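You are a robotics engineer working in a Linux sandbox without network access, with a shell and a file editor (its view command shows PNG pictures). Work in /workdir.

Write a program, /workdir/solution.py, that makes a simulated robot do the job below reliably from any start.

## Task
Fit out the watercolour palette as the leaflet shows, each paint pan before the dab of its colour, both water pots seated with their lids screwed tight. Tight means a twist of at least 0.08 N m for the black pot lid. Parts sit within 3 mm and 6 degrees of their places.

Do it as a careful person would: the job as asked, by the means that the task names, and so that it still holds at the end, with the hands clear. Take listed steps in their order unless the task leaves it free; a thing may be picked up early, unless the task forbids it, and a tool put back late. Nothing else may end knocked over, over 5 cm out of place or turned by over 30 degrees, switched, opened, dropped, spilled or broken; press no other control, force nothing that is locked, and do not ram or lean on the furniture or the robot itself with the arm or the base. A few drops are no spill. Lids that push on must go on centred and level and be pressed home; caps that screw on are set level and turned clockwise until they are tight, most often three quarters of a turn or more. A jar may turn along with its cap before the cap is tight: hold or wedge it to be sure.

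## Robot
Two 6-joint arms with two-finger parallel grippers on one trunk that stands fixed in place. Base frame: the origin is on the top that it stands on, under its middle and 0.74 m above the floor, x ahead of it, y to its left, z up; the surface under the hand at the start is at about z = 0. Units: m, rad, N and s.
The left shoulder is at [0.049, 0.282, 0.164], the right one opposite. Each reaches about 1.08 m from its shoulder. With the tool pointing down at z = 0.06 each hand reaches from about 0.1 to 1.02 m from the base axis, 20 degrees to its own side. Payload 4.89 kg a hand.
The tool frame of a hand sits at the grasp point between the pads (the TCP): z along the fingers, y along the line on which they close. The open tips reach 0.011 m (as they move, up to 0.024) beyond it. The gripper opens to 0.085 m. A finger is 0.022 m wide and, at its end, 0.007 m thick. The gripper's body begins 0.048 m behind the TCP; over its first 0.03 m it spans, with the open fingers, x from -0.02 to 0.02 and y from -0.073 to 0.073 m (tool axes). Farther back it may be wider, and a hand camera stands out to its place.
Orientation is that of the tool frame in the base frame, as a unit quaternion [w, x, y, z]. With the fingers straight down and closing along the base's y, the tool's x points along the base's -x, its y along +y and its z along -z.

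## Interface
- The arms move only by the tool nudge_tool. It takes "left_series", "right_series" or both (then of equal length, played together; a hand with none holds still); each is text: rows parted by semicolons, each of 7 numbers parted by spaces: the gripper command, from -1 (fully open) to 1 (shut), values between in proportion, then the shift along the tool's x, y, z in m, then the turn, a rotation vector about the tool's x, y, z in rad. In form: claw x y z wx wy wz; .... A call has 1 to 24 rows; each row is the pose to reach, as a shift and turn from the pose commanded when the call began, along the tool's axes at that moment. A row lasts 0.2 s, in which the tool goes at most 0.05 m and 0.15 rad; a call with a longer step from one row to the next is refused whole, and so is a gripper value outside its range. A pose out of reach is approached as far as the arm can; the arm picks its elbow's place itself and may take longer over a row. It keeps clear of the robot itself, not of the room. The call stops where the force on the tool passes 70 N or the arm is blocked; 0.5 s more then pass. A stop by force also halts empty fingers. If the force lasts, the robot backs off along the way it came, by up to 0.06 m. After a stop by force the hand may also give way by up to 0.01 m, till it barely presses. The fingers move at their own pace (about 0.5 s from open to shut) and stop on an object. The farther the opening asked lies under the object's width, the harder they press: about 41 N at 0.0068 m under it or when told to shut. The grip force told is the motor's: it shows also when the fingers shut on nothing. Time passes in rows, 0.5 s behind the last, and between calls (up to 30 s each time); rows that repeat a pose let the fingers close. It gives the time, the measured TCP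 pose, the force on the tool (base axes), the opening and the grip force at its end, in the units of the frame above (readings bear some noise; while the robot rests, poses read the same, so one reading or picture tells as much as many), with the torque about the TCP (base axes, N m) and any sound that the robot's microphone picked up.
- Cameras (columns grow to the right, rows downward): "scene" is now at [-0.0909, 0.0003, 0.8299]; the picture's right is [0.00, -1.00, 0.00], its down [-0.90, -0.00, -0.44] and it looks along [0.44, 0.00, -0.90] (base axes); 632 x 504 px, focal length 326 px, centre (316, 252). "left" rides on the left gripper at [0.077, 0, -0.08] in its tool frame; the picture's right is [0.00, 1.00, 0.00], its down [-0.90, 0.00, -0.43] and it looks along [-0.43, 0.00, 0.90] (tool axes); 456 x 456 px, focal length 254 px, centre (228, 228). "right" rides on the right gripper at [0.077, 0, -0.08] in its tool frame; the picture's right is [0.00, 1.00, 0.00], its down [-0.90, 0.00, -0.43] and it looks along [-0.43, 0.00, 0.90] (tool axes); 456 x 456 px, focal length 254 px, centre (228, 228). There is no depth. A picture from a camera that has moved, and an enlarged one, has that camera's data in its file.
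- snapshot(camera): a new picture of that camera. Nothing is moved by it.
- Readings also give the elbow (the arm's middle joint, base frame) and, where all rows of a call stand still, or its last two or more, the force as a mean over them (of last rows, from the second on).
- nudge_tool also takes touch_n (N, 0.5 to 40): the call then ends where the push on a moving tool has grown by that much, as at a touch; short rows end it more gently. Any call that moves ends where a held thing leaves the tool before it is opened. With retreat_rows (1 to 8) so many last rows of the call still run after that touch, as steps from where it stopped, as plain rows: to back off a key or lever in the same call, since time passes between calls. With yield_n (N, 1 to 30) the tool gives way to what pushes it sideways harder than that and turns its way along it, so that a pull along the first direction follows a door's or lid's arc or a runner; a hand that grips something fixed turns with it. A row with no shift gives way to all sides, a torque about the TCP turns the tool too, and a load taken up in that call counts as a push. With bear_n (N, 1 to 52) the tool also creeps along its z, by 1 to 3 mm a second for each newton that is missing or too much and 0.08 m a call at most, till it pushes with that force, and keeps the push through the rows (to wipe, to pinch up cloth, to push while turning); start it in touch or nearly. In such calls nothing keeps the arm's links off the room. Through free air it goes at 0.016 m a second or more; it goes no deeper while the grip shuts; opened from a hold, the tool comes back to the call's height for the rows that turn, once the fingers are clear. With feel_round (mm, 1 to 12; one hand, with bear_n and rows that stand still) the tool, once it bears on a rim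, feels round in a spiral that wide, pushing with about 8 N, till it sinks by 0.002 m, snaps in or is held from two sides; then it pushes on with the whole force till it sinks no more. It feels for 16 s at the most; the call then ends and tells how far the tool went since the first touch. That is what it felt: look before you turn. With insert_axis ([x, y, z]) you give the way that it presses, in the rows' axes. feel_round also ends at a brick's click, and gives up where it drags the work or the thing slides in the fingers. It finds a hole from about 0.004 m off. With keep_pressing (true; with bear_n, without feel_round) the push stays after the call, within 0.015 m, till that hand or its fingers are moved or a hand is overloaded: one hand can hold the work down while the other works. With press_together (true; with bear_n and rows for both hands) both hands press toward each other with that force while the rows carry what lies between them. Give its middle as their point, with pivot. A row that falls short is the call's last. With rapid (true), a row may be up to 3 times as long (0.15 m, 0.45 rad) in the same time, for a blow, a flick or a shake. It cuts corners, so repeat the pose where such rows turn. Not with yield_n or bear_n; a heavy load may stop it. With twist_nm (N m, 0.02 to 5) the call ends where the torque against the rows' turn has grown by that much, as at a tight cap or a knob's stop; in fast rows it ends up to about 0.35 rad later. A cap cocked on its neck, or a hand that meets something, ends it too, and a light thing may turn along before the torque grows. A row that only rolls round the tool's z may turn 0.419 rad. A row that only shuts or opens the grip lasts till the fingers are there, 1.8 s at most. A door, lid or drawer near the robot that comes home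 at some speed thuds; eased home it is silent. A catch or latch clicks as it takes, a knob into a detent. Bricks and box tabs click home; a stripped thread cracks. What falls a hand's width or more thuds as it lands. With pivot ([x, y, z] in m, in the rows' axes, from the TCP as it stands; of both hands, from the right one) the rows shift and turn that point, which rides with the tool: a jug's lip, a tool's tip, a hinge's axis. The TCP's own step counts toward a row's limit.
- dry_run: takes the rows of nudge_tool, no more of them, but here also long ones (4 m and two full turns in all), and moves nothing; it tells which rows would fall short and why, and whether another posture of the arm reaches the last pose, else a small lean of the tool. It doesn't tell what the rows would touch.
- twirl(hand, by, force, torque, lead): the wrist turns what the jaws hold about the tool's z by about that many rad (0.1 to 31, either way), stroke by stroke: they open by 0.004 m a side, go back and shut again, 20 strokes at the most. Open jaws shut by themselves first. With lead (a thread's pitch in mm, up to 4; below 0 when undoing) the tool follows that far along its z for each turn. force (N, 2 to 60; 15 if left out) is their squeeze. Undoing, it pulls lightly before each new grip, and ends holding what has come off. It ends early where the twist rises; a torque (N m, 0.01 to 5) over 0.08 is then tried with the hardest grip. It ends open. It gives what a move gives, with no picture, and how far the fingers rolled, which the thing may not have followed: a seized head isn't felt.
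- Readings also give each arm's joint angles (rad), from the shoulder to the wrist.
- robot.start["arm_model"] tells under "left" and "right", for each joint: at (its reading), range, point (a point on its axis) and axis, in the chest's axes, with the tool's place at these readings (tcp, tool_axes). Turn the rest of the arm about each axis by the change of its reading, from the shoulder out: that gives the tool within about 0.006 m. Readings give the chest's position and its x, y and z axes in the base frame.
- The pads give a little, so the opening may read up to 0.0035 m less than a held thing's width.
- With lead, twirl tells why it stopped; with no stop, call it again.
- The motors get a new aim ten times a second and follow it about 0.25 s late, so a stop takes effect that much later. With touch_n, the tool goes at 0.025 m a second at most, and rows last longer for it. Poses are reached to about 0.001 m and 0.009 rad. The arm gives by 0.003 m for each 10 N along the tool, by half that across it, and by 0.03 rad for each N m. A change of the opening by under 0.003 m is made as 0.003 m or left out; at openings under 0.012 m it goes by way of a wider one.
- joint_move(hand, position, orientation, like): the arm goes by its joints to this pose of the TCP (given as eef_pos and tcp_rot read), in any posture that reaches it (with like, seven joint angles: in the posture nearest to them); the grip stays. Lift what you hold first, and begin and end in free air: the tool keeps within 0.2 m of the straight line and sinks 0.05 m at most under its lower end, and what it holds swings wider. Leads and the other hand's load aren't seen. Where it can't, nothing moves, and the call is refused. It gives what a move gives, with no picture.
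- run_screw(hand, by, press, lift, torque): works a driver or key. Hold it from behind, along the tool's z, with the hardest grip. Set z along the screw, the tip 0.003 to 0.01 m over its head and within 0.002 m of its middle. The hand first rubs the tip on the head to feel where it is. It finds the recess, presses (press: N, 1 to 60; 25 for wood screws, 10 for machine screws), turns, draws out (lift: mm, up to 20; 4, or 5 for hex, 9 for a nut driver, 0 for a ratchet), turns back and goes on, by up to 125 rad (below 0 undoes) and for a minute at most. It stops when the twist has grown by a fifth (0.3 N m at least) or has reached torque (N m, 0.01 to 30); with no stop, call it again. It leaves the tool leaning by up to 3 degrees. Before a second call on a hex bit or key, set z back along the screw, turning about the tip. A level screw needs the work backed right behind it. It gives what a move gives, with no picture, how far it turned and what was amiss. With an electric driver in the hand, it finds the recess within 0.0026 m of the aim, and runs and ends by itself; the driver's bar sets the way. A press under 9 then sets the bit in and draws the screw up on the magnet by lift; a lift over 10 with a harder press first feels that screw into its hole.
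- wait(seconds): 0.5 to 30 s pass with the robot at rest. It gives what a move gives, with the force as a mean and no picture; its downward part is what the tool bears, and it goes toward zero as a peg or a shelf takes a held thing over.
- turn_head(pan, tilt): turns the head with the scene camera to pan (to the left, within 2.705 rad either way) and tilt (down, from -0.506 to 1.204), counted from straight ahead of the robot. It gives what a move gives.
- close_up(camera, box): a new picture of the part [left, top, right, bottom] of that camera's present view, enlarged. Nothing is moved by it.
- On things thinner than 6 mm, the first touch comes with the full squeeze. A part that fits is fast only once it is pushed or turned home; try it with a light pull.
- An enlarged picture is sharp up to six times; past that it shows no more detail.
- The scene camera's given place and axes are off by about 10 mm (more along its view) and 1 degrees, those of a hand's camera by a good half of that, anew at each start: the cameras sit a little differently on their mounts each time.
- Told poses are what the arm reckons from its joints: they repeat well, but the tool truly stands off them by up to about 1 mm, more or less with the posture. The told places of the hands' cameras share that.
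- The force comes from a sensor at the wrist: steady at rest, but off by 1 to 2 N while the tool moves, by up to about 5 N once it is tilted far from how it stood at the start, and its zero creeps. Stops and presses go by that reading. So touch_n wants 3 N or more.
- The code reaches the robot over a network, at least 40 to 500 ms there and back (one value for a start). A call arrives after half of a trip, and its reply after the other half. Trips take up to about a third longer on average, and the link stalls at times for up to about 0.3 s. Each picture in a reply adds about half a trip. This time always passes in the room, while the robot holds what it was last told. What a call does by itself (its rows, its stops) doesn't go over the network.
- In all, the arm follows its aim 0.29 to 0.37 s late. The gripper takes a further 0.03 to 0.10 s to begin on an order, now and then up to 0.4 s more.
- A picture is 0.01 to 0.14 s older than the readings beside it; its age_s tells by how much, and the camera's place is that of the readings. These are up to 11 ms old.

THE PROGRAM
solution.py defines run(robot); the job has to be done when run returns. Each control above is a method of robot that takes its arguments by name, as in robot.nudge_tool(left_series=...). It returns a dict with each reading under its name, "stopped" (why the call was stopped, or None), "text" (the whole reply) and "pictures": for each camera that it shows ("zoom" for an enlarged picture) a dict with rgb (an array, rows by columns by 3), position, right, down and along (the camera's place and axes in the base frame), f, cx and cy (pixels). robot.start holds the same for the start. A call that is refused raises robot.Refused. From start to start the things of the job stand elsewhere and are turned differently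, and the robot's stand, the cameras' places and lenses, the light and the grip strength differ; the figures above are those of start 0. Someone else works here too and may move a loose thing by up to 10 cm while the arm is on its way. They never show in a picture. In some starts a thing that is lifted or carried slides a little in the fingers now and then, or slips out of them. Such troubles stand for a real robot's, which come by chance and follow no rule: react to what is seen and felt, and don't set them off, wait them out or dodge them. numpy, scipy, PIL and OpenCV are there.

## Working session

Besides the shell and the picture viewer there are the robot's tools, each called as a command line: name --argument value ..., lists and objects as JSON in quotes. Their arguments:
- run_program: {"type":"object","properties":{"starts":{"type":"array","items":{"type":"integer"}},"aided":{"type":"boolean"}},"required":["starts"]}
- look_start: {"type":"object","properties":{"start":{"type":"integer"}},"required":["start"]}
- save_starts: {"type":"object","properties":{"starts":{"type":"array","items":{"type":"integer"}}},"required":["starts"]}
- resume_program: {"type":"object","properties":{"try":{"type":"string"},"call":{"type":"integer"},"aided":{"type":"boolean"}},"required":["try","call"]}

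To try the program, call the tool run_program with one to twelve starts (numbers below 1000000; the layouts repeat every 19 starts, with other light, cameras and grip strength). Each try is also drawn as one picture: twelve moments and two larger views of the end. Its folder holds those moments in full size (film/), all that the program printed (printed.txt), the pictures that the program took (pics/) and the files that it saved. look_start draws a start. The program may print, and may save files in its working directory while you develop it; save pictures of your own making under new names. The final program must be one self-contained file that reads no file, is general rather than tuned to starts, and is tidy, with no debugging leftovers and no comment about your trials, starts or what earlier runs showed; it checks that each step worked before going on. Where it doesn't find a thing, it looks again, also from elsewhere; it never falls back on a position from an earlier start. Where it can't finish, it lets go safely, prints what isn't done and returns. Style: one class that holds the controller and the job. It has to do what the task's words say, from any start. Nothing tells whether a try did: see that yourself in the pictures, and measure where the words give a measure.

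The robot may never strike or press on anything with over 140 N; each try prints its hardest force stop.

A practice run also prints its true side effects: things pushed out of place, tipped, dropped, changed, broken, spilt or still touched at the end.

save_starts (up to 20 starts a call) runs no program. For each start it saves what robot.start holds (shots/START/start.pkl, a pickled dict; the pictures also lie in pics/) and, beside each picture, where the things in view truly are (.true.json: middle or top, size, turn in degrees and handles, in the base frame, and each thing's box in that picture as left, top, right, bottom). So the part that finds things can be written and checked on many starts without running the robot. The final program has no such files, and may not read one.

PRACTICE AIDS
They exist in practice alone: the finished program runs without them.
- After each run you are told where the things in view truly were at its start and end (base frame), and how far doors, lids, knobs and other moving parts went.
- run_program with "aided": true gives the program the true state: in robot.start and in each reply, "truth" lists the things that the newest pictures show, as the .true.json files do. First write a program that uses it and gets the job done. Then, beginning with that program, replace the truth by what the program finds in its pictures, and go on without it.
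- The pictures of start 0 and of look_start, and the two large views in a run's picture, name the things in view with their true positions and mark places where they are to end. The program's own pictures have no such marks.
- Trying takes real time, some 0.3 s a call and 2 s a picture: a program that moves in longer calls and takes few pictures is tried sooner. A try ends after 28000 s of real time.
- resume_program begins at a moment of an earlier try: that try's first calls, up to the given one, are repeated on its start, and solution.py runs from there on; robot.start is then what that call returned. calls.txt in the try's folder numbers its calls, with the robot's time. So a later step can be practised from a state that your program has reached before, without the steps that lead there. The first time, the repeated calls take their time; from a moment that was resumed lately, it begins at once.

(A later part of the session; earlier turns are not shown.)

```bash
cd /workdir; ls -d runs/*|tail -3; tail -n 20 runs/*_start15/printed.txt runs/*_start2/printed.txt | cut -c1-250
```

```text
runs/007_start0
runs/008_start15
runs/008_start2
==> runs/008_start15/printed.txt <==
DBG palette 0.9298657 leaflet 0.9643083
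DBG cal True [-0.0016 -0.0041  0.0037] [-0.001  -0.0016 -0.0023] [0.2888 0.1128 0.02  ]
DBG cal True [ 0.0054 -0.0048 -0.0026] [-0.0019 -0.0043  0.0335] [0.2904 0.1107 0.02  ]
DBG mat 0.6522247 [0.3146 0.3929 0.009 ]
DBG mat 0.7811715 [ 0.2539 -0.2322  0.009 ]
DBG views left 3 46.4
DBG views right 3 57.1

==> runs/008_start2/printed.txt <==
DBG palette 0.910182 leaflet 0.9834264
DBG cal True [-0.0047 -0.0005  0.0014] [ 0.01   -0.0031  0.0173] [ 0.3664 -0.0227  0.02  ]
DBG cal True [ 0.0002  0.0007 -0.0003] [-0.0035  0.0059  0.0064] [ 0.3655 -0.0233  0.02  ]
DBG mat 0.78153133 [0.3524 0.295  0.009 ]
DBG mat 0.7709671 [ 0.3134 -0.3289  0.009 ]
DBG views left 3 45.4
DBG views right 3 56.6
```

```bash
cd /workdir; ls; wc -l src/* dev/*; cat src/00_head.py
```

```text
dev
mont.py
pics
runs
shots
solution.py
src
start0
  193 src/00_head.py
  188 src/10_vision.py
  193 src/20_motion.py
   96 src/30_setup.py
   45 dev/ba.py
   38 dev/base.py
   14 dev/d1.py
   23 dev/e1.py
   23 dev/e2.py
   29 dev/e3.py
   55 dev/m1.py
   13 dev/m2.py
   45 dev/m3.py
   21 dev/rec.py
    9 dev/show.py
   21 dev/t1.py
   47 dev/vis0.py
 1053 total
"""Fits out the watercolour palette: paint pans, water pots, lids, brushes and dishes.

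Every part is found by fitting an edge model of it to the pictures. Grasps and
paths are planned against a height map of what has been found.
"""
import itertools
from types import SimpleNamespace

import cv2
import numpy as np
from scipy.optimize import least_squares, linear_sum_assignment
from scipy.spatial.transform import Rotation

X, Y, Z = np.eye(3)
NONE = np.zeros(3)
DOWN = np.diag([-1.0, 1.0, -1.0])
SIDE = {"left": 1, "right": -1}
OTHER = {"left": "right", "right": "left"}

# The robot.
ARM_BASE = np.array([0.06, 0.42, 0.164])
UPPER_ARM, FOREARM, WRIST_OFFSET, WRIST_LINK, HAND_LENGTH = 0.425, 0.392, 0.134, 0.1, 0.242
ELBOW_LIMIT, ROLL_LIMIT = 2.80, 2.88
FULL_OPENING = 0.085
ROW_SHIFT, ROW_TURN, MAX_ROWS = 0.047, 0.143, 24
PARKING = np.array([0.48, 0.37, 0.34])

# The furnishings. The palette's frame lies in the middle of its top face.
PALETTE_SIZE, PALETTE_TOP = (0.296, 0.220), 0.020
MAT_SIZE, MAT_TOP = (0.300, 0.260), 0.009
LEAFLET_WIDTH, LEAFLET_SLOPE, LEAFLET_LEAN = 0.420, 0.297, 0.55
PAN_PLACES = [(-0.128 + 0.033 * column, 0.072 - 0.060 * row) for row in range(2) for column in range(6)]
DAB_OFFSET = 0.026
POT_PLACES = [(0.112, 0.074), (0.112, 0.004)]
DISH_PLACES = [(0.044, -0.072), (0.110, -0.072)]
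BRUSH_PLACES = {"red": (-0.068, -0.052), "blue": (-0.068, -0.088)}
REST_OFFSET, REST_FLOOR, REST_TOP = 0.026, 0.008, 0.016

# The parts: their boxes, and how deep they sit in their places.
SIZE = {
    "pan": np.array([0.021, 0.032, 0.015]),
    "pot": np.array([0.036, 0.036, 0.038]),
    "lid": np.array([0.037, 0.037, 0.015]),
    "dish": np.array([0.050, 0.050, 0.018]),
    "brush": np.array([0.145, 0.012, 0.012]),
}
POT_BODY = 0.026

# The height map.
MAP_CORNER, MAP_CELL, MAP_SHAPE = np.array([-0.2, -0.9]), 0.002, (600, 1000)


def unit(vector):
    return vector / np.maximum(np.linalg.norm(vector, axis=-1, keepdims=True), 1e-12)


def turn(vector):
    return Rotation.from_rotvec(vector).as_matrix()


def turn_vector(matrix):
    return Rotation.from_matrix(matrix).as_rotvec()


def wrap(angle):
    return (angle + np.pi) % (2 * np.pi) - np.pi


def angle_between(first, second):
    return np.arccos(np.clip(np.dot(first, second), -1, 1))


def swing(start, end):
    """The shortest rotation vector that takes one unit vector to another."""
    return unit(np.cross(start, end)) * angle_between(start, end)


def frame(position, rotation=np.eye(3)):
    pose = np.eye(4)
    pose[:3, :3], pose[:3, 3] = rotation, position
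    return pose


def inverse(pose):
    return frame(-pose[:3, :3].T @ pose[:3, 3], pose[:3, :3].T)


def shifted(pose, shift):
    return frame(pose[:3, 3] + shift, pose[:3, :3])


def carry(pose, points):
    return np.asarray(points) @ pose[:3, :3].T + pose[:3, 3]


def grid(*axes):
    return np.stack(np.meshgrid(*axes, indexing="ij"), -1).reshape(-1, len(axes))


def span(half, step):
    """Evenly spaced values from -half to half."""
    return np.linspace(-half, half, 2 * int(round(half / step)) + 1)


def sample(image, pixels):
    """Bilinear samples of an image at a two-dimensional array of pixels; zero outside it."""
    return cv2.remap(image, np.ascontiguousarray(pixels, np.float32), None, cv2.INTER_LINEAR)


# An edge model is an array with one row for each point on an edge: its place, the
# edge's direction, the normals of the two faces that meet there, and the direction
# of its brighter side where that is known.

def edge_line(start, end, step, face, other_face, bright=NONE):
    start, end = np.array(start, float), np.array(end, float)
    count = max(2, round(np.linalg.norm(end - start) / step))
    points = start + np.outer((np.arange(count) + 0.5) / count, end - start)
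    return np.c_[points, np.tile(np.r_[unit(end - start), face, other_face, bright], (count, 1))]


def edge_rectangle(middle, size, step, face=Z, wall=0, bright=0):
    """A level rectangle. Wall and bright count outward; a wall of 0 is a flat mark."""
    edges = []
    for out, along in ((X, Y), (-X, Y), (Y, X), (-Y, X)):
        centre, half = np.array(middle) + out * np.r_[size, 0] / 2, along * np.r_[size, 0] / 2
        edges.append(edge_line(centre - half, centre + half, step, face, wall * out if wall else face, bright * out))
    return np.vstack(edges)


def edge_oval(middle, radii, count, face=Z, wall=0, bright=0):
    angles = (np.arange(count) + 0.5) * 2 * np.pi / count
    radii = np.r_[np.broadcast_to(radii, 2), 0]
    out = np.c_[np.cos(angles), np.sin(angles), np.zeros(count)]
    faces = np.tile(face, (count, 1))
    return np.c_[middle + out * radii, unit(np.cross(Z, out) * radii), faces, wall * out if wall else faces, bright * out]


def edge_box(size, bottom, top, step):
    edges = [edge_rectangle(top * Z, size, step, Z, 1, -1), edge_rectangle(bottom * Z, size, step, -Z, 1)]
    for x, y in grid([-1, 1], [-1, 1]):
        corner = np.array([x * size[0], y * size[1], 0]) / 2
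        edges.append(edge_line(corner + bottom * Z, corner + top * Z, step, x * X, y * Y))
    return np.vstack(edges)


def edge_models():
    palette = [edge_rectangle(NONE, PALETTE_SIZE, 0.006, Z, 1)]
    palette += [edge_rectangle((-0.0455, y + DAB_OFFSET, 0), (0.198, 0.014), 0.005, bright=-1) for _, y in PAN_PLACES[::6]]
    dabs = [edge_oval((x, y + DAB_OFFSET, 0), (0.01233, 0.0053), 14, bright=1) for x, y in PAN_PLACES]
    pockets = [edge_rectangle((x, y, 0), (0.0237, 0.0347), 0.006, bright=1) for x, y in PAN_PLACES]
    pockets += [edge_rectangle((x, y, 0), (0.039, 0.039), 0.004, bright=1) for x, y in POT_PLACES]
    pockets += [edge_oval((x, y, 0), 0.0264, 40, bright=1) for x, y in DISH_PLACES]

    up = np.sin(LEAFLET_LEAN) * X + np.cos(LEAFLET_LEAN) * Z
    sheet = np.vstack([edge_rectangle(NONE, (LEAFLET_SLOPE, LEAFLET_WIDTH), 0.008)])
    sheet = (sheet.reshape(-1, 5, 3) @ np.array([up, Y, np.cross(up, Y)])).reshape(-1, 15)
    sheet[:, :3] += up * LEAFLET_SLOPE / 2 + 0.005 * Z

    pan = [edge_box(SIZE["pan"][:2], -0.0075, 0.0075, 0.0025),
           edge_rectangle(0.0075 * Z, SIZE["pan"][:2] - 0.002, 0.002, bright=1)]
    pot = [edge_box(SIZE["pot"][:2], -0.019, POT_BODY - 0.019, 0.004),
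           edge_oval(0.019 * Z, 0.015, 36, bright=-1), edge_oval(0.019 * Z, 0.0124, 36, bright=1)]
    dish = [edge_oval(0.0083 * Z, 0.0249, 60, Z, 1, -1), edge_oval(0.009 * Z, 0.0223, 60, bright=1),
            edge_oval(-0.007 * Z, 0.025, 50, -Z, 1)]
    lid = [edge_oval(0.0075 * Z, 0.0173, 48, Z, 1), edge_oval(-0.0075 * Z, 0.0183, 48, -Z, 1)]
    return {
        "board": np.vstack(palette),
        "palette": np.vstack(palette + dabs),
        "pockets": np.vstack(palette + dabs + pockets),
        "mat": edge_rectangle(NONE, MAT_SIZE, 0.008, Z, 1, -1),
        "leaflet": sheet,
        "pan": np.vstack(pan),
        "pot": np.vstack(pot),
        "dish": np.vstack(dish),
        "lid": np.vstack(lid),
    }


class PaletteJob:
    """The controller of both arms and the job that it does with them."""

    def __init__(self, robot):
        self.robot = robot
        self.reading = dict(robot.start)
        self.models = edge_models()
        self.aim = {hand: self.measured(hand) for hand in SIDE}
        self.opening = {hand: FULL_OPENING for hand in SIDE}
        self.mount = {hand: inverse(self.told_camera(robot.start["pictures"][hand])) @ self.aim[hand] for hand in SIDE}
        self.correction = {camera: np.eye(4) for camera in ("left", "right", "scene")}
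        self.palette = self.leaflet = None
        self.mats = {}
        self.parts = []
```

```bash
cd /workdir; cat src/10_vision.py
```

```text
    # ----------------------------------------------------------------- pictures

    @staticmethod
    def told_camera(picture):
        axes = np.array([picture["right"], picture["down"], picture["along"]]).T
        return frame(picture["position"], Rotation.from_matrix(axes).as_matrix())

    @staticmethod
    def project(view, points):
        local = (points - view.pose[:3, 3]) @ view.pose[:3, :3]
        return local[..., :2] / np.maximum(local[..., 2:], 1e-3) * view.focal + view.centre

    def make_view(self, camera, pictures):
        """One view from rows of pictures that adjoin each other."""
        first = pictures[0][0]
        rgb = np.vstack([np.hstack([picture["rgb"] for picture in row]) for row in pictures])
        told = self.told_camera(first)
        view = SimpleNamespace(
            camera=camera, told=told, pose=told @ self.correction[camera], focal=first["f"],
            centre=np.array([first["cx"], first["cy"]]) - 0.5, fields={},
            image=cv2.GaussianBlur(rgb.astype(np.float32), (0, 0), 0.7), clear=np.ones(rgb.shape[:2], np.float32))
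        if camera != "scene":
            view.tool = told @ self.mount[camera]
            view.opening = self.reading[f"{camera}_gripper_width"]
        return view

    def photo(self, camera, points=None, tiles=1):
        """A picture of the whole view, or an enlarged one (tiles by tiles) of the given points."""
        if points is None:
            reply = self.robot.snapshot(camera=camera)
            return self.make_view(camera, [[reply["pictures"][camera]]])
        whole = self.robot.start["pictures"][camera]
        told = self.told_camera(whole) if camera == "scene" else self.aim[camera] @ inverse(self.mount[camera])
        if camera == "scene":
            told = self.head_camera
        lens = SimpleNamespace(pose=told @ self.correction[camera], focal=whole["f"], centre=(whole["cx"], whole["cy"]))
        full = np.array(whole["rgb"].shape[1::-1])
        pixels = np.clip(self.project(lens, points), 0, full)
        share = np.clip((np.ptp(pixels, axis=0) / full).max() / tiles, 1 / 6, 1 / tiles)
        size = (full * share).astype(int)
        corner = np.clip((pixels.min(0) + pixels.max(0) - size * tiles) / 2, 0, full - size * tiles).astype(int)
        boxes = [[np.r_[corner + size * (i, j), corner + size * (i + 1, j + 1)].tolist() for i in range(tiles)] for j in range(tiles)]
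        return self.make_view(camera, [[self.robot.close_up(camera=camera, box=box)["pictures"]["zoom"] for box in row] for row in boxes])

    def hide(self, view, points):
        """Marks the outline of a solid that stands in the way as not to be looked at."""
        hull = cv2.convexHull(np.clip(self.project(view, points), -2e4, 2e4).astype(np.int32))
        cv2.fillConvexPoly(view.clear, hull, 0)

    def hide_fingers(self, view):
        half, tip = view.opening / 2, self.tip_length(view.opening)
        for side in (-1, 1):
            pad = grid([-0.012, 0.012], [half - 0.001, half + 0.009], [tip + 0.001, tip - 0.035])
            links = np.vstack([grid([-0.015, 0.015], [half - 0.001, half + 0.016], [tip - 0.03]),
                               grid([-0.02, 0.02], [half - 0.003, half + 0.036], [tip - 0.05]),
                               grid([-0.02, 0.02], [0.008, 0.075], [-0.06])])
            for solid in (pad, links):
                self.hide(view, carry(view.tool, solid * (1, side, 1)))
        self.hide(view, carry(view.tool, grid([-0.022, 0.022], [-0.07, 0.07], [-0.046, -0.07])))
        return view

    # -------------------------------------------------------------- edge models

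    @staticmethod
    def posed(model, pose):
        edges = (model.reshape(-1, 5, 3) @ pose[:3, :3].T).reshape(-1, 15)
        edges[:, :3] += pose[:3, 3]
        return edges

    def edges_in_sight(self, view, edges):
        """The edges that face the camera, with their pixels and their directions in the picture."""
        rays = unit(view.pose[:3, 3] - edges[:, :3])
        facing = np.maximum((rays * edges[:, 6:9]).sum(1), (rays * edges[:, 9:12]).sum(1))
        endwise = np.abs((rays * edges[:, 3:6]).sum(1))
        edges = edges[(facing > 0.12) & (endwise < 0.97)]
        pixels = self.project(view, edges[:, :3])
        return edges, pixels, unit(self.project(view, edges[:, :3] + 1e-3 * edges[:, 3:6]) - pixels)

    def match(self, view, model, pose, reach):
        """Looks across each model edge for the picture's edge within reach.

        Returns the model's points, the normals of the planes through the camera and
        the edges found, and how distinct these edges are, from 0 to 1.
        """
        edges, pixels, along = self.edges_in_sight(view, self.posed(model, pose))
        if len(edges):
            seen = sample(view.clear, pixels[None])[0] > 0.99
            edges, pixels, along = edges[seen], pixels[seen], along[seen]
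        if not len(edges):
            return np.zeros((0, 3)), np.zeros((0, 3)), np.zeros(0)
        across = np.c_[-along[:, 1], along[:, 0]]
        scale = view.focal / np.linalg.norm(edges[:, :3] - view.pose[:3, 3], axis=1)
        radius = np.maximum(reach * scale, 1.0)
        offsets = span(np.ceil(radius.max()) + 2, 0.5)
        ruler = pixels[:, None] + across[:, None] * offsets[:, None]
        sideways = (along * np.clip(0.0004 * scale, 0.8, 3)[:, None])[:, None]
        profile = sum(sample(view.image, ruler + k * sideways) for k in (-1, 0, 1)) / 3
        usable = sample(view.clear, ruler) > 0.99
        change = profile[:, 4:] - profile[:, :-4]
        steepness = np.linalg.norm(change, axis=2)
        contrast = steepness / (profile[:, 2:-2].mean(2) + 25) * (usable[:, 4:] & usable[:, :-4])

        brighter = np.sign(((self.project(view, edges[:, :3] + 1e-3 * edges[:, 12:15]) - pixels) * across).sum(1).round(6))
        brighter[edges[:, 8] < 0.5] = 0
        contrast[brighter[:, None] * change.sum(2) < 0] = 0

        offsets, contrast = offsets[3:-3], contrast[:, 1:-1]
        peak = (steepness[:, 1:-1] >= steepness[:, :-2]) & (steepness[:, 1:-1] > steepness[:, 2:])
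        nearness = np.exp(-(offsets / radius[:, None]) ** 2) * (np.abs(offsets) <= radius[:, None] + 0.25)
        distinct = peak * contrast ** 2 / (contrast ** 2 + 0.07 ** 2)
        rows, best = np.arange(len(edges)), (distinct * contrast ** 0.25 * nearness).argmax(1)
        before, at, after = (steepness[rows, best + k] for k in range(3))
        found = offsets[best] + np.clip(0.25 * (before - after) / np.minimum(before - 2 * at + after, -1e-6), -0.25, 0.25)
        rays = np.c_[(pixels + across * found[:, None] - view.centre) / view.focal, np.ones(len(edges))]
        planes = unit(np.cross(rays, np.c_[along, np.zeros(len(edges))])) @ view.pose[:3, :3].T
        return edges[:, :3], planes, distinct[rows, best] * (nearness[rows, best] > 0)

    def fit(self, model, pose, views, reaches, leeway, axes=np.eye(3)):
        """Draws a model onto the edges in the views.

        Leeway tells how far it may be expected to shift along and turn about the axes.
        """
        start, stiffness = pose, (0.0005 / np.array(leeway, float)) ** 2
        for reach in reaches:
            matches = [self.match(view, model, pose, reach) for view in views]
            points, planes, weights = (np.concatenate(part) for part in zip(*matches))
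            levels = np.concatenate([found[1] @ view.pose[:3, 3] for view, found in zip(views, matches)])
            local = carry(inverse(pose), points)
            for _ in range(3):
                arms = local @ pose[:3, :3].T
                misses = ((arms + pose[:3, 3]) * planes).sum(1) - levels
                slopes = np.c_[planes @ axes, np.cross(arms, planes) @ axes]
                weighted = slopes.T * weights / (1 + (misses / (0.35 * reach)) ** 2)
                strayed = np.r_[(pose[:3, 3] - start[:3, 3]) @ axes, turn_vector(pose[:3, :3] @ start[:3, :3].T) @ axes]
                step = -np.linalg.solve(weighted @ slopes + np.diag(stiffness), weighted @ misses + stiffness * strayed)
                pose = frame(pose[:3, 3] + axes @ step[:3], turn(axes @ step[3:]) @ pose[:3, :3])
        return pose

    def support(self, model, pose, views, reach=0.0006):
        """For each model point in sight, how well the pictures bear it out, from 0 to 1."""
        return np.concatenate([self.match(view, model, pose, reach)[2] for view in views])

    def agreement(self, model, pose, views, reach=0.0006):
        support = self.support(model, pose, views, reach)
        return support.sum() / max(len(support), 25)

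    @staticmethod
    def edge_field(view, blur):
        """The edges of a picture as vectors at twice their angle, spread by some pixels."""
        blur = round(2 * blur + 0.5) / 2
        if blur not in view.fields:
            level = view.image.mean(2, keepdims=True) + 25
            dx, dy = (cv2.Sobel(view.image, -1, k, 1 - k, scale=0.25) / level for k in (1, 0))
            xx, yy, xy = (dx * dx).sum(2), (dy * dy).sum(2), (dx * dy).sum(2)
            field = np.dstack([xx - yy, 2 * xy]) * (view.clear / (xx + yy + 0.12 ** 2))[..., None]
            view.fields[blur] = cv2.GaussianBlur(field, (0, 0), blur)
        return view.fields[blur]

    def search(self, model, poses, shifts, views, blur):
        """Tries a model at each of the poses with each of the shifts.

        Returns the poses with their best shifts, the best of them first.
        """
        found = []
        for pose in poses:
            edges, total, count = self.posed(model, pose), np.zeros(len(shifts)), 1
            for view in views:
                seen, _, along = self.edges_in_sight(view, edges)
                if len(seen):
                    field = self.edge_field(view, blur * view.focal / np.linalg.norm(pose[:3, 3] - view.pose[:3, 3]))
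                    axes = view.pose[:3, :3].astype(np.float32)
                    local = (shifts.astype(np.float32) @ axes)[:, None] + (seen[:, :3] - view.pose[:3, 3]).astype(np.float32) @ axes
                    pixels = local[..., :2] * (view.focal / local[..., 2:]) + view.centre.astype(np.float32)
                    wanted = np.c_[along[:, 1] ** 2 - along[:, 0] ** 2, -2 * along[:, 0] * along[:, 1]]
                    total += sample(field, pixels).reshape(len(shifts), -1) @ wanted.ravel().astype(np.float32)
                    count += len(seen)
            found.append((total.max() / np.sqrt(count), shifted(pose, shifts[total.argmax()])))
        return [pose for _, pose in sorted(found, key=lambda entry: -entry[0])]

    def find_flat(self, name, middle, extent, yaws, views, step=0.008):
        """Finds a thing that stands level on the table within an extent around the middle."""
        model, level = self.models[name], [1, 1, 1e-5, 1e-5, 1e-5, 1]
        shifts = grid(span(extent[0], step), span(extent[1], step), [0])
        rough = self.search(model[::2], [frame(middle, turn(yaw * Z)) for yaw in yaws], shifts, views, 0.6 * step)
        poses = [self.fit(model, pose, views, (0.012, 0.008, 0.005, 0.003), level) for pose in rough[:6]]
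        scores = [self.agreement(model, pose, views, 0.002) for pose in poses]
        return poses[np.argmax(scores)], max(scores)
```

```bash
cd /workdir; cat src/20_motion.py
```

```text
    # ------------------------------------------------------------------- motion

    def measured(self, hand):
        w, x, y, z = self.reading[f"{hand}_tcp_rot"]
        return frame(self.reading[f"{hand}_eef_pos"], Rotation.from_quat([x, y, z, w]).as_matrix())

    @staticmethod
    def tip_length(opening):
        """How far the finger tips reach beyond the grasp point."""
        return np.sqrt(0.0575 ** 2 - (opening / 2 - 0.0055) ** 2) - 0.033

    def series(self, hand, poses, opening):
        claw = np.clip(1 - 2 * opening / FULL_OPENING, -1, 1)
        steps = [inverse(self.aim[hand]) @ pose for pose in poses]
        rows = [np.r_[claw, step[:3, 3], turn_vector(step[:3, :3])] for step in steps]
        return {f"{hand}_series": ";".join(" ".join(f"{value:.5f}" for value in row) for row in rows)}

    def play(self, hand, poses, opening=None, **options):
        """Runs the hand through the poses, one a row. Returns why it was stopped, or None."""
        if opening is not None:
            self.opening[hand] = opening
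        poses = list(poses)
        while poses:
            rows = MAX_ROWS
            while max(np.linalg.norm(turn_vector(self.aim[hand][:3, :3].T @ pose[:3, :3])) for pose in poses[:rows]) > 3.0:
                rows -= 1
            now, poses = poses[:rows], poses[rows:]
            reply = self.robot.nudge_tool(**self.series(hand, now, self.opening[hand]), **options)
            self.reading.update(reply)
            short = np.linalg.norm(self.measured(hand)[:3, 3] - now[-1][:3, 3]) > 0.01
            if reply["stopped"] or short:
                self.aim[hand] = self.measured(hand)
                return reply["stopped"] or "fell short"
            self.aim[hand] = now[-1]
        return None

    @staticmethod
    def posture(hand, pose):
        """The arm's heading, its elbow's angle and its wrist's roll at a pose; None out of reach."""
        side, axis = SIDE[hand], pose[:3, 2]
        wrist = pose[:3, 3] - HAND_LENGTH * axis - ARM_BASE * (1, side, 1)
        distance = np.hypot(wrist[0], wrist[1])
        if distance < WRIST_OFFSET + 0.03:
            return None
        heading = np.arctan2(wrist[1], wrist[0]) + side * np.arcsin(WRIST_OFFSET / distance)
        ahead = np.array([np.cos(heading), np.sin(heading), 0])
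        link = unit(np.cross(axis, np.cross(Z, ahead)))
        joint = wrist - WRIST_LINK * link
        bend = ((joint @ ahead) ** 2 + joint[2] ** 2 - UPPER_ARM ** 2 - FOREARM ** 2) / (2 * UPPER_ARM * FOREARM)
        roll = np.arctan2(np.cross(link, pose[:3, 0]) @ axis, -link @ pose[:3, 0])
        if not np.cos(ELBOW_LIMIT) < bend < 0.95 or abs(roll) > ROLL_LIMIT:
            return None
        return SimpleNamespace(heading=heading, roll=roll, distance=distance)

    def bearing(self, hand, pose):
        """The tool's lean and its yaw, the latter counted the way that the wrist can turn."""
        lean = swing(-Z, pose[:3, 2])
        upright = turn(-lean) @ pose[:3, :3] @ DOWN
        yaw = np.arctan2(upright[1, 0], upright[0, 0])
        posture = self.posture(hand, pose)
        near = posture.heading + posture.roll if posture else 0
        return np.r_[lean, near + wrap(yaw - near)]

    def glide(self, hand, start, end, step=ROW_SHIFT):
        """The rows of an eased move that keeps the wrist away from the arm's own base."""
        bearings = self.bearing(hand, start), self.bearing(hand, end)
        base = ARM_BASE * (1, SIDE[hand], 1)

        def wrist_offset(pose):
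            return (pose[:3, 3] - HAND_LENGTH * pose[:3, 2] - base) * (1, 1, 0)

        nearest = min(np.linalg.norm(wrist_offset(start)), np.linalg.norm(wrist_offset(end)), 0.3)

        def at(share):
            bearing = bearings[0] + share * (bearings[1] - bearings[0])
            pose = frame(start[:3, 3] + share * (end[:3, 3] - start[:3, 3]), turn(bearing[:3]) @ turn(bearing[3] * Z) @ DOWN)
            offset = wrist_offset(pose)
            return shifted(pose, unit(offset) * max(0, nearest - np.linalg.norm(offset)))

        rows = max(np.linalg.norm(end[:3, 3] - start[:3, 3]) / step, np.linalg.norm(bearings[1] - bearings[0]) / ROW_TURN)
        for count in itertools.count(int(rows) + 1):
            paces = np.ones(count + 1)
            paces[[0, -1]] = 0.5
            poses = [start] + [at(share) for share in np.cumsum(paces) / paces.sum()]
            moves = [inverse(before) @ after for before, after in zip(poses, poses[1:])]
            if all(np.linalg.norm(move[:3, 3]) < 0.049 and np.trace(move[:3, :3]) > 1 + 2 * np.cos(0.147) for move in moves):
                return poses[1:]

    def in_reach(self, hand, poses, opening):
        """Asks the robot whether the arm can follow the poses without meeting the robot itself."""
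        picks = np.unique(np.linspace(0, len(poses) - 1, min(len(poses), MAX_ROWS)).round().astype(int))
        try:
            reply = self.robot.dry_run(**self.series(hand, [poses[k] for k in picks], opening))
        except self.robot.Refused:
            return False
        return "fall short" not in reply["text"]

    # ------------------------------------------------------------------ the room

    @staticmethod
    def outline(kind):
        """Points whose hull is a part's solid."""
        half = SIZE[kind] / 2
        if kind in ("lid", "dish"):
            return np.vstack([edge_oval(z * Z, half[0], 16)[:, :3] for z in (-half[2], half[2])])
        return grid([-1, 1], [-1, 1], [-1, 1]) * half

    @staticmethod
    def cells(points):
        return np.clip(((points[..., :2] - MAP_CORNER) / MAP_CELL).astype(int), 0, np.array(MAP_SHAPE) - 1)

    def height_map(self, without=None):
        """The heights of the furnishings and of all parts but one."""
        heights = np.zeros(MAP_SHAPE, np.float32)

        def block(points):
            cells = self.cells(points)
            low, high = cells.min(0), cells.max(0) + 1
            patch = np.zeros(high - low, np.float32)
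            cv2.fillConvexPoly(patch, cv2.convexHull((cells - low)[:, ::-1].astype(np.int32)), float(points[:, 2].max()))
            area = heights[low[0]:high[0], low[1]:high[1]]
            np.maximum(area, patch, out=area)

        def slab(pose, x, y, length, width, top):
            block(carry(pose, grid([x - length / 2, x + length / 2], [y - width / 2, y + width / 2], [top])))

        for mat in self.mats.values():
            slab(mat, 0, 0, *MAT_SIZE, 0)
        if self.palette is not None:
            slab(self.palette, 0, 0, *PALETTE_SIZE, 0)
            for (x, y), way in itertools.product(BRUSH_PLACES.values(), (-1, 1)):
                slab(self.palette, x + way * REST_OFFSET, y, 0.008, 0.020, REST_TOP)
        if self.leaflet is not None:
            depth, top = LEAFLET_SLOPE * np.sin(LEAFLET_LEAN), LEAFLET_SLOPE * np.cos(LEAFLET_LEAN)
            for share in np.linspace(0, 1, 21):
                slab(self.leaflet, depth, 0, 2 * depth * (1 - share) + 0.03, LEAFLET_WIDTH + 0.03, share * top + 0.015)
        for part in self.parts:
            if part is not without and part.pose is not None:
                block(carry(part.pose, self.outline(part.kind)))
        return heights

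    def hand_points(self, opening):
        """Points on the fingers, and points on the rest of the hand, in the tool's frame."""
        half, tip = opening / 2, self.tip_length(opening)
        fingers = [grid(span(0.011, 0.0055), half + np.array([0, 0.004, 0.0075]), tip - np.array([0, 0.007, 0.015, 0.024]))]
        body = [grid(span(0.014, 0.014), half + np.array([0, 0.007, 0.014]), [tip - 0.032]),
                grid(span(0.015, 0.015), half + np.array([0, 0.014, 0.028]), [tip - 0.044]),
                grid(span(0.02, 0.02), [0, 0.02, 0.04, 0.056, 0.073], [-0.048, -0.078]),
                grid([0.04, 0.06, 0.08, 0.098], [0, 0.024], [-0.068, -0.09, -0.115])]
        body += [edge_oval(z * Z, radius, 12)[:, :3] for z, radius in ((-0.08, 0.04), (-0.13, 0.042), (-0.18, 0.045), (-0.24, 0.06))]
        return [np.vstack([points, points * (1, -1, 1)]) for points in (np.vstack(fingers), np.vstack(body))]

    def headroom(self, heights, poses, points):
        """How far the points that ride on the tool stay above the height map at the least."""
        world = np.stack([carry(pose, points) for pose in poses])
        cells = self.cells(world)
        return (world[..., 2] - heights[cells[..., 0], cells[..., 1]]).min()

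    @staticmethod
    def widened(heights, margin):
        size = 2 * int(round(margin / MAP_CELL)) + 1
        return cv2.dilate(heights, cv2.getStructuringElement(cv2.MORPH_ELLIPSE, (size, size)))

    def routes(self, hand, start, goal, heights, points):
        """Ways up, across and down to the goal that clear the height map, the lowest first."""
        heights = self.widened(heights, 0.008)
        low = min(start[2, 3], goal[2, 3])
        for lift, draw_in in itertools.product((0, 0.012, 0.025, 0.045, 0.07, 0.11, 0.17, 0.3), (0, 0.09)):
            stops = [shifted(pose, max(0, low + lift - pose[2, 3]) * Z) for pose in (start, goal)]
            if draw_in:
                stops[1:1] = [shifted(stop, -X * np.clip(stop[0, 3] - 0.38, 0, draw_in)) for stop in stops]
            legs = [self.glide(hand, *leg) for leg in zip([start] + stops, stops + [goal]) if not np.allclose(*leg)]
            poses = [pose for leg in legs for pose in leg] or [goal]
            across = [pose for leg in zip(stops, stops[1:]) for pose in self.glide(hand, *leg, step=0.012)]
            ends = min(self.headroom(heights, [pose], points) for pose in (start, goal))
            if (self.headroom(heights, across, points) > 0.008 and self.headroom(heights, poses, points) > min(ends, 0.008) - 0.002
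                    and all(self.posture(hand, pose) for pose in poses)):
                yield poses

    def go(self, hand, goal, opening=None):
        """Takes the empty hand to a pose through free air. Returns whether it got there."""
        opening = self.opening[hand] if opening is None else opening
        if self.posture(hand, goal) is None:
            return False
        points = np.vstack(self.hand_points(opening) + self.hand_points(self.opening[hand]))
        for poses in itertools.islice(self.routes(hand, self.aim[hand], goal, self.height_map(), points), 3):
            if self.in_reach(hand, poses, opening):
                return self.play(hand, poses + [goal], opening) is None
        return False

    def park(self, hand):
        return self.go(hand, frame(PARKING * (1, SIDE[hand], 1), DOWN), FULL_OPENING)
```

```bash
cd /workdir; cat src/30_setup.py dev/rec.py dev/d1.py
```

```text
    # ---------------------------------------------------------- finding the scene

    def clear_the_view(self):
        """Raises both hands over everything on the table and sets them aside."""
        for hand in SIDE:
            start = self.aim[hand]
            raised = shifted(start, max(0, PARKING[2] - start[2, 3]) * Z)
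            aside = frame(PARKING * (1, SIDE[hand], 1), DOWN)
            self.play(hand, self.glide(hand, start, raised) + self.glide(hand, raised, aside))
        self.reading.update(self.robot.turn_head(pan=0.0, tilt=1.1))

    def overview(self):
        whole = self.photo("scene")
        self.head_camera = whole.told
        return whole, self.photo("scene", grid([0.1, 0.6], [-0.5, 0.56], [0]))

    def find_palette(self, view):
        pose, score = self.find_flat("board", np.array([0.32, 0.03, PALETTE_TOP]), (0.2, 0.26), np.radians(range(0, 360, 4)), [view])
        both = [pose, pose @ frame(NONE, turn(np.pi * Z))]
        both = [self.fit(self.models["palette"], pose, [view], (0.008, 0.005, 0.003, 0.002), [1, 1, 0.02, 0.02, 0.02, 1]) for pose in both]
        scores = [self.agreement(self.models["palette"], pose, [view], 0.001) for pose in both]
        return both[np.argmax(scores)], max(scores)

    @staticmethod
    def levelled(pose, height):
        return frame((*pose[:2, 3], height), turn(np.arctan2(pose[1, 0], pose[0, 0]) * Z))

    def look_from(self, hand, eye, target, yaw=0.0):
        """The tool pose that has the camera at the eye and the target clear of the fingers."""
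        upright = turn(yaw * Z) @ DOWN
        rotation = turn(swing(upright @ unit(np.array([-0.17, 0, 1])), unit(target - eye))) @ upright
        return frame(eye - rotation @ inverse(self.mount[hand])[:3, 3], rotation)

    def calibrate(self, hand):
        """Finds how a hand's camera sits on its mount, from views of the palette."""
        middle, views, sightings = self.palette[:3, 3], [], []
        for yaw, offset, height in ((-1.0, (0.0, 0.06), 0.24), (-0.3, (-0.03, -0.07), 0.16), (0.4, (0.03, 0.07), 0.17), (1.1, (0.0, -0.06), 0.24)):
            rotation = turn(-SIDE[hand] * (yaw + 0.4) * Z) @ DOWN
            if not self.go(hand, frame(middle + rotation @ (-0.02 - offset[0], offset[1], -height), rotation), FULL_OPENING):
                continue
            view = self.hide_fingers(self.photo(hand))
            pose = self.search(self.models["palette"], [self.palette @ frame(NONE, turn(yaw * Z)) for yaw in span(0.06, 0.02)],
                               grid(span(0.036, 0.003), span(0.036, 0.003), span(0.008, 0.008)), [view], 0.002)[0]
            pose = self.fit(self.models["palette"], pose, [view], (0.005, 0.004, 0.003, 0.002, 0.0015, 0.001), [1, 1, 1, 0.03, 0.03, 1])
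            if self.agreement(self.models["palette"], pose, [view], 0.001) > 0.6:
                views.append(view)
                sightings.append(inverse(view.pose) @ pose)
        if len(views) < 3:
            return False
        self.correction[hand], self.palette = self.solve_mount(views, sightings, 0.008, 0.012)
        return True

    def solve_mount(self, views, sightings, shift_leeway, turn_leeway):
        """The camera's correction and the palette's pose that make all sightings of it agree."""
        corners = grid([-0.12, 0.12], [-0.09, 0.09], [0])

        def unpack(values):
            return frame(values[:3], turn(values[3:6])), self.palette @ frame((*values[6:8], 0), turn(values[8] * Z))

        def misses(values):
            correction, palette = unpack(values)
            errors = [carry(view.told @ correction @ seen, corners) - carry(palette, corners) for view, seen in zip(views, sightings)]
            return np.r_[np.ravel(errors) / 0.0005, values[:3] / shift_leeway, values[3:6] / turn_leeway]

        return unpack(least_squares(misses, np.zeros(9), x_scale=1e-3, loss="soft_l1", f_scale=2).x)

    def find_furnishings(self):
        """Finds the palette, the leaflet's stand and the two mats."""
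        whole, view = self.overview()
        seen, score = self.find_palette(view)
        self.palette = self.levelled(seen, PALETTE_TOP)
        self.leaflet, lscore = self.find_flat("leaflet", np.array([0.56, 0.04, 0]), (0.14, 0.24), span(0.5, 0.035), [whole])
        print("DBG palette", score, "leaflet", lscore)
        for hand in ("right", "left"):
            print("DBG cal", self.calibrate(hand), self.correction[hand][:3, 3], turn_vector(self.correction[hand][:3, :3]), self.palette[:3, 3])
            if hand == "right":
                self.park(hand)
        self.correction["scene"] = inverse(view.told) @ self.palette @ inverse(seen) @ view.pose
        for picture in (whole, view):
            picture.pose = picture.told @ self.correction["scene"]
        self.leaflet = self.fit(self.models["leaflet"], self.leaflet, [whole], (0.025, 0.015, 0.008, 0.004), [1, 1, 1e-5, 1e-5, 1e-5, 1])
        for hand, side in SIDE.items():
            middle = np.array([0.33, self.palette[1, 3] + side * 0.33, MAT_TOP])
            self.mats[hand], score = self.find_flat("mat", middle, (0.13, 0.11), span(0.5, 0.035), [view])
            print("DBG mat", score, self.mats[hand][:3, 3])

    def look_around(self, hand, target, radius, tiles):
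        """Views of the surroundings of a point from three sides."""
        height, side, views = 0.15 + 1.15 * radius, SIDE[hand], []
        region = target + edge_oval(NONE, radius, 24)[:, :3]
        for ahead, aside in ((-0.1, -0.42), (0.4, -0.05), (0.05, 0.3), (0.35, -0.4), (0.35, 0.3), (0.0, -0.7), (0.6, 0.0)):
            eye = target + height * np.array([ahead, side * aside, 1])
            if len(views) < 3 and self.go(hand, self.look_from(hand, eye, target), FULL_OPENING):
                views.append(self.hide_fingers(self.photo(hand, region, tiles)))
        return views



# ---- dev recorder
import pickle as _pickle, time as _time
class _Rec:
    def __init__(s, robot):
        s._r = robot; s.start = robot.start; s.Refused = robot.Refused; s.log = []
    def __getattr__(s, name):
        def call(**kw):
            t0 = _time.time()
            try:
                r = getattr(s._r, name)(**kw)
            except s.Refused as e:
                s.log.append((name, kw, 'REFUSED ' + str(e))); print('DBG refused', name, e); raise
            q = dict(r)
            if 'pictures' in q: q['pictures'] = {k: {a: b for a, b in v.items() if a != 'rgb'} for k, v in q['pictures'].items()}
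            s.log.append((name, kw, q))
            return r
        return call
    def save(s, **extra):
        _pickle.dump(dict(start=s.start, log=s.log, **extra), open('rec.pkl', 'wb'))
def run(robot):
    np.set_printoptions(suppress=True, precision=4, linewidth=200)
    rec = _Rec(robot); job = PaletteJob(rec); out = {}
    try:
        job.clear_the_view(); job.find_furnishings()
        for hand in SIDE:
            views = job.look_around(hand, job.mats[hand][:3, 3], 0.215, 2)
            out[hand] = [dict(told=v.told, pose=v.pose, focal=v.focal, centre=v.centre, tool=v.tool, opening=v.opening, camera=v.camera, rgb=cv2.imencode('.png', v.image.round().astype(np.uint8))[1]) for v in views]
            print('DBG views', hand, len(views), job.reading['t'])
            if hand == 'left': job.park(hand)
        rec.turn_head(pan=0.0, tilt=-0.4); rec.snapshot(camera='scene')
        job.go('left', frame((0.55, 0.42, 0.4), DOWN @ turn(0.7 * Y))); rec.snapshot(camera='left'); rec.snapshot(camera='right')
    finally:
        rec.save(views=out, mats=job.mats, palette=job.palette, leaflet=job.leaflet, correction=job.correction)
```

```bash
cd /workdir; ls runs runs/008_start15 runs/008_start15/pics | head -120; cat runs/008_start15/printed.txt | head -30; cat runs/008_start2/printed.txt | head -20; ls shots/0 shots/0/*
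```

```text
runs:
002_start1
003_start0
004_start0
005_start0
006_start0
007_start0
008_start15
008_start2

runs/008_start15:
calls.txt
film
film.png
pics
printed.txt
rec.pkl
solution.py

runs/008_start15/pics:
000_left.json
000_left.png
000_right.json
000_right.png
000_scene.json
000_scene.png
005_scene.json
005_scene.png
006_zoom.json
006_zoom.png
010_right.json
010_right.png
013_right.json
013_right.png
017_right.json
017_right.png
020_right.json
020_right.png
026_left.json
026_left.png
030_left.json
030_left.png
033_left.json
033_left.png
037_left.json
037_left.png
040_zoom.json
040_zoom.png
041_zoom.json
041_zoom.png
042_zoom.json
042_zoom.png
043_zoom.json
043_zoom.png
047_zoom.json
047_zoom.png
048_zoom.json
048_zoom.png
049_zoom.json
049_zoom.png
050_zoom.json
050_zoom.png
053_zoom.json
053_zoom.png
054_zoom.json
054_zoom.png
055_zoom.json
055_zoom.png
056_zoom.json
056_zoom.png
062_zoom.json
062_zoom.png
063_zoom.json
063_zoom.png
064_zoom.json
064_zoom.png
065_zoom.json
065_zoom.png
069_zoom.json
069_zoom.png
070_zoom.json
070_zoom.png
071_zoom.json
071_zoom.png
072_zoom.json
072_zoom.png
075_zoom.json
075_zoom.png
076_zoom.json
076_zoom.png
077_zoom.json
077_zoom.png
078_zoom.json
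078_zoom.png
081_scene.json
081_scene.png
084_left.json
084_left.png
085_right.json
085_right.png
DBG palette 0.9298657 leaflet 0.9643083
DBG cal True [-0.0016 -0.0041  0.0037] [-0.001  -0.0016 -0.0023] [0.2888 0.1128 0.02  ]
DBG cal True [ 0.0054 -0.0048 -0.0026] [-0.0019 -0.0043  0.0335] [0.2904 0.1107 0.02  ]
DBG mat 0.6522247 [0.3146 0.3929 0.009 ]
DBG mat 0.7811715 [ 0.2539 -0.2322  0.009 ]
DBG views left 3 46.4
DBG views right 3 57.1
DBG palette 0.910182 leaflet 0.9834264
DBG cal True [-0.0047 -0.0005  0.0014] [ 0.01   -0.0031  0.0173] [ 0.3664 -0.0227  0.02  ]
DBG cal True [ 0.0002  0.0007 -0.0003] [-0.0035  0.0059  0.0064] [ 0.3655 -0.0233  0.02  ]
DBG mat 0.78153133 [0.3524 0.295  0.009 ]
DBG mat 0.7709671 [ 0.3134 -0.3289  0.009 ]
DBG views left 3 45.4
DBG views right 3 56.6
shots/0/start.pkl

shots/0:
pics
start.pkl

shots/0/pics:
000_left.json
000_left.png
000_left.true.json
000_right.json
000_right.png
000_right.true.json
000_scene.json
000_scene.png
000_scene.true.json
```

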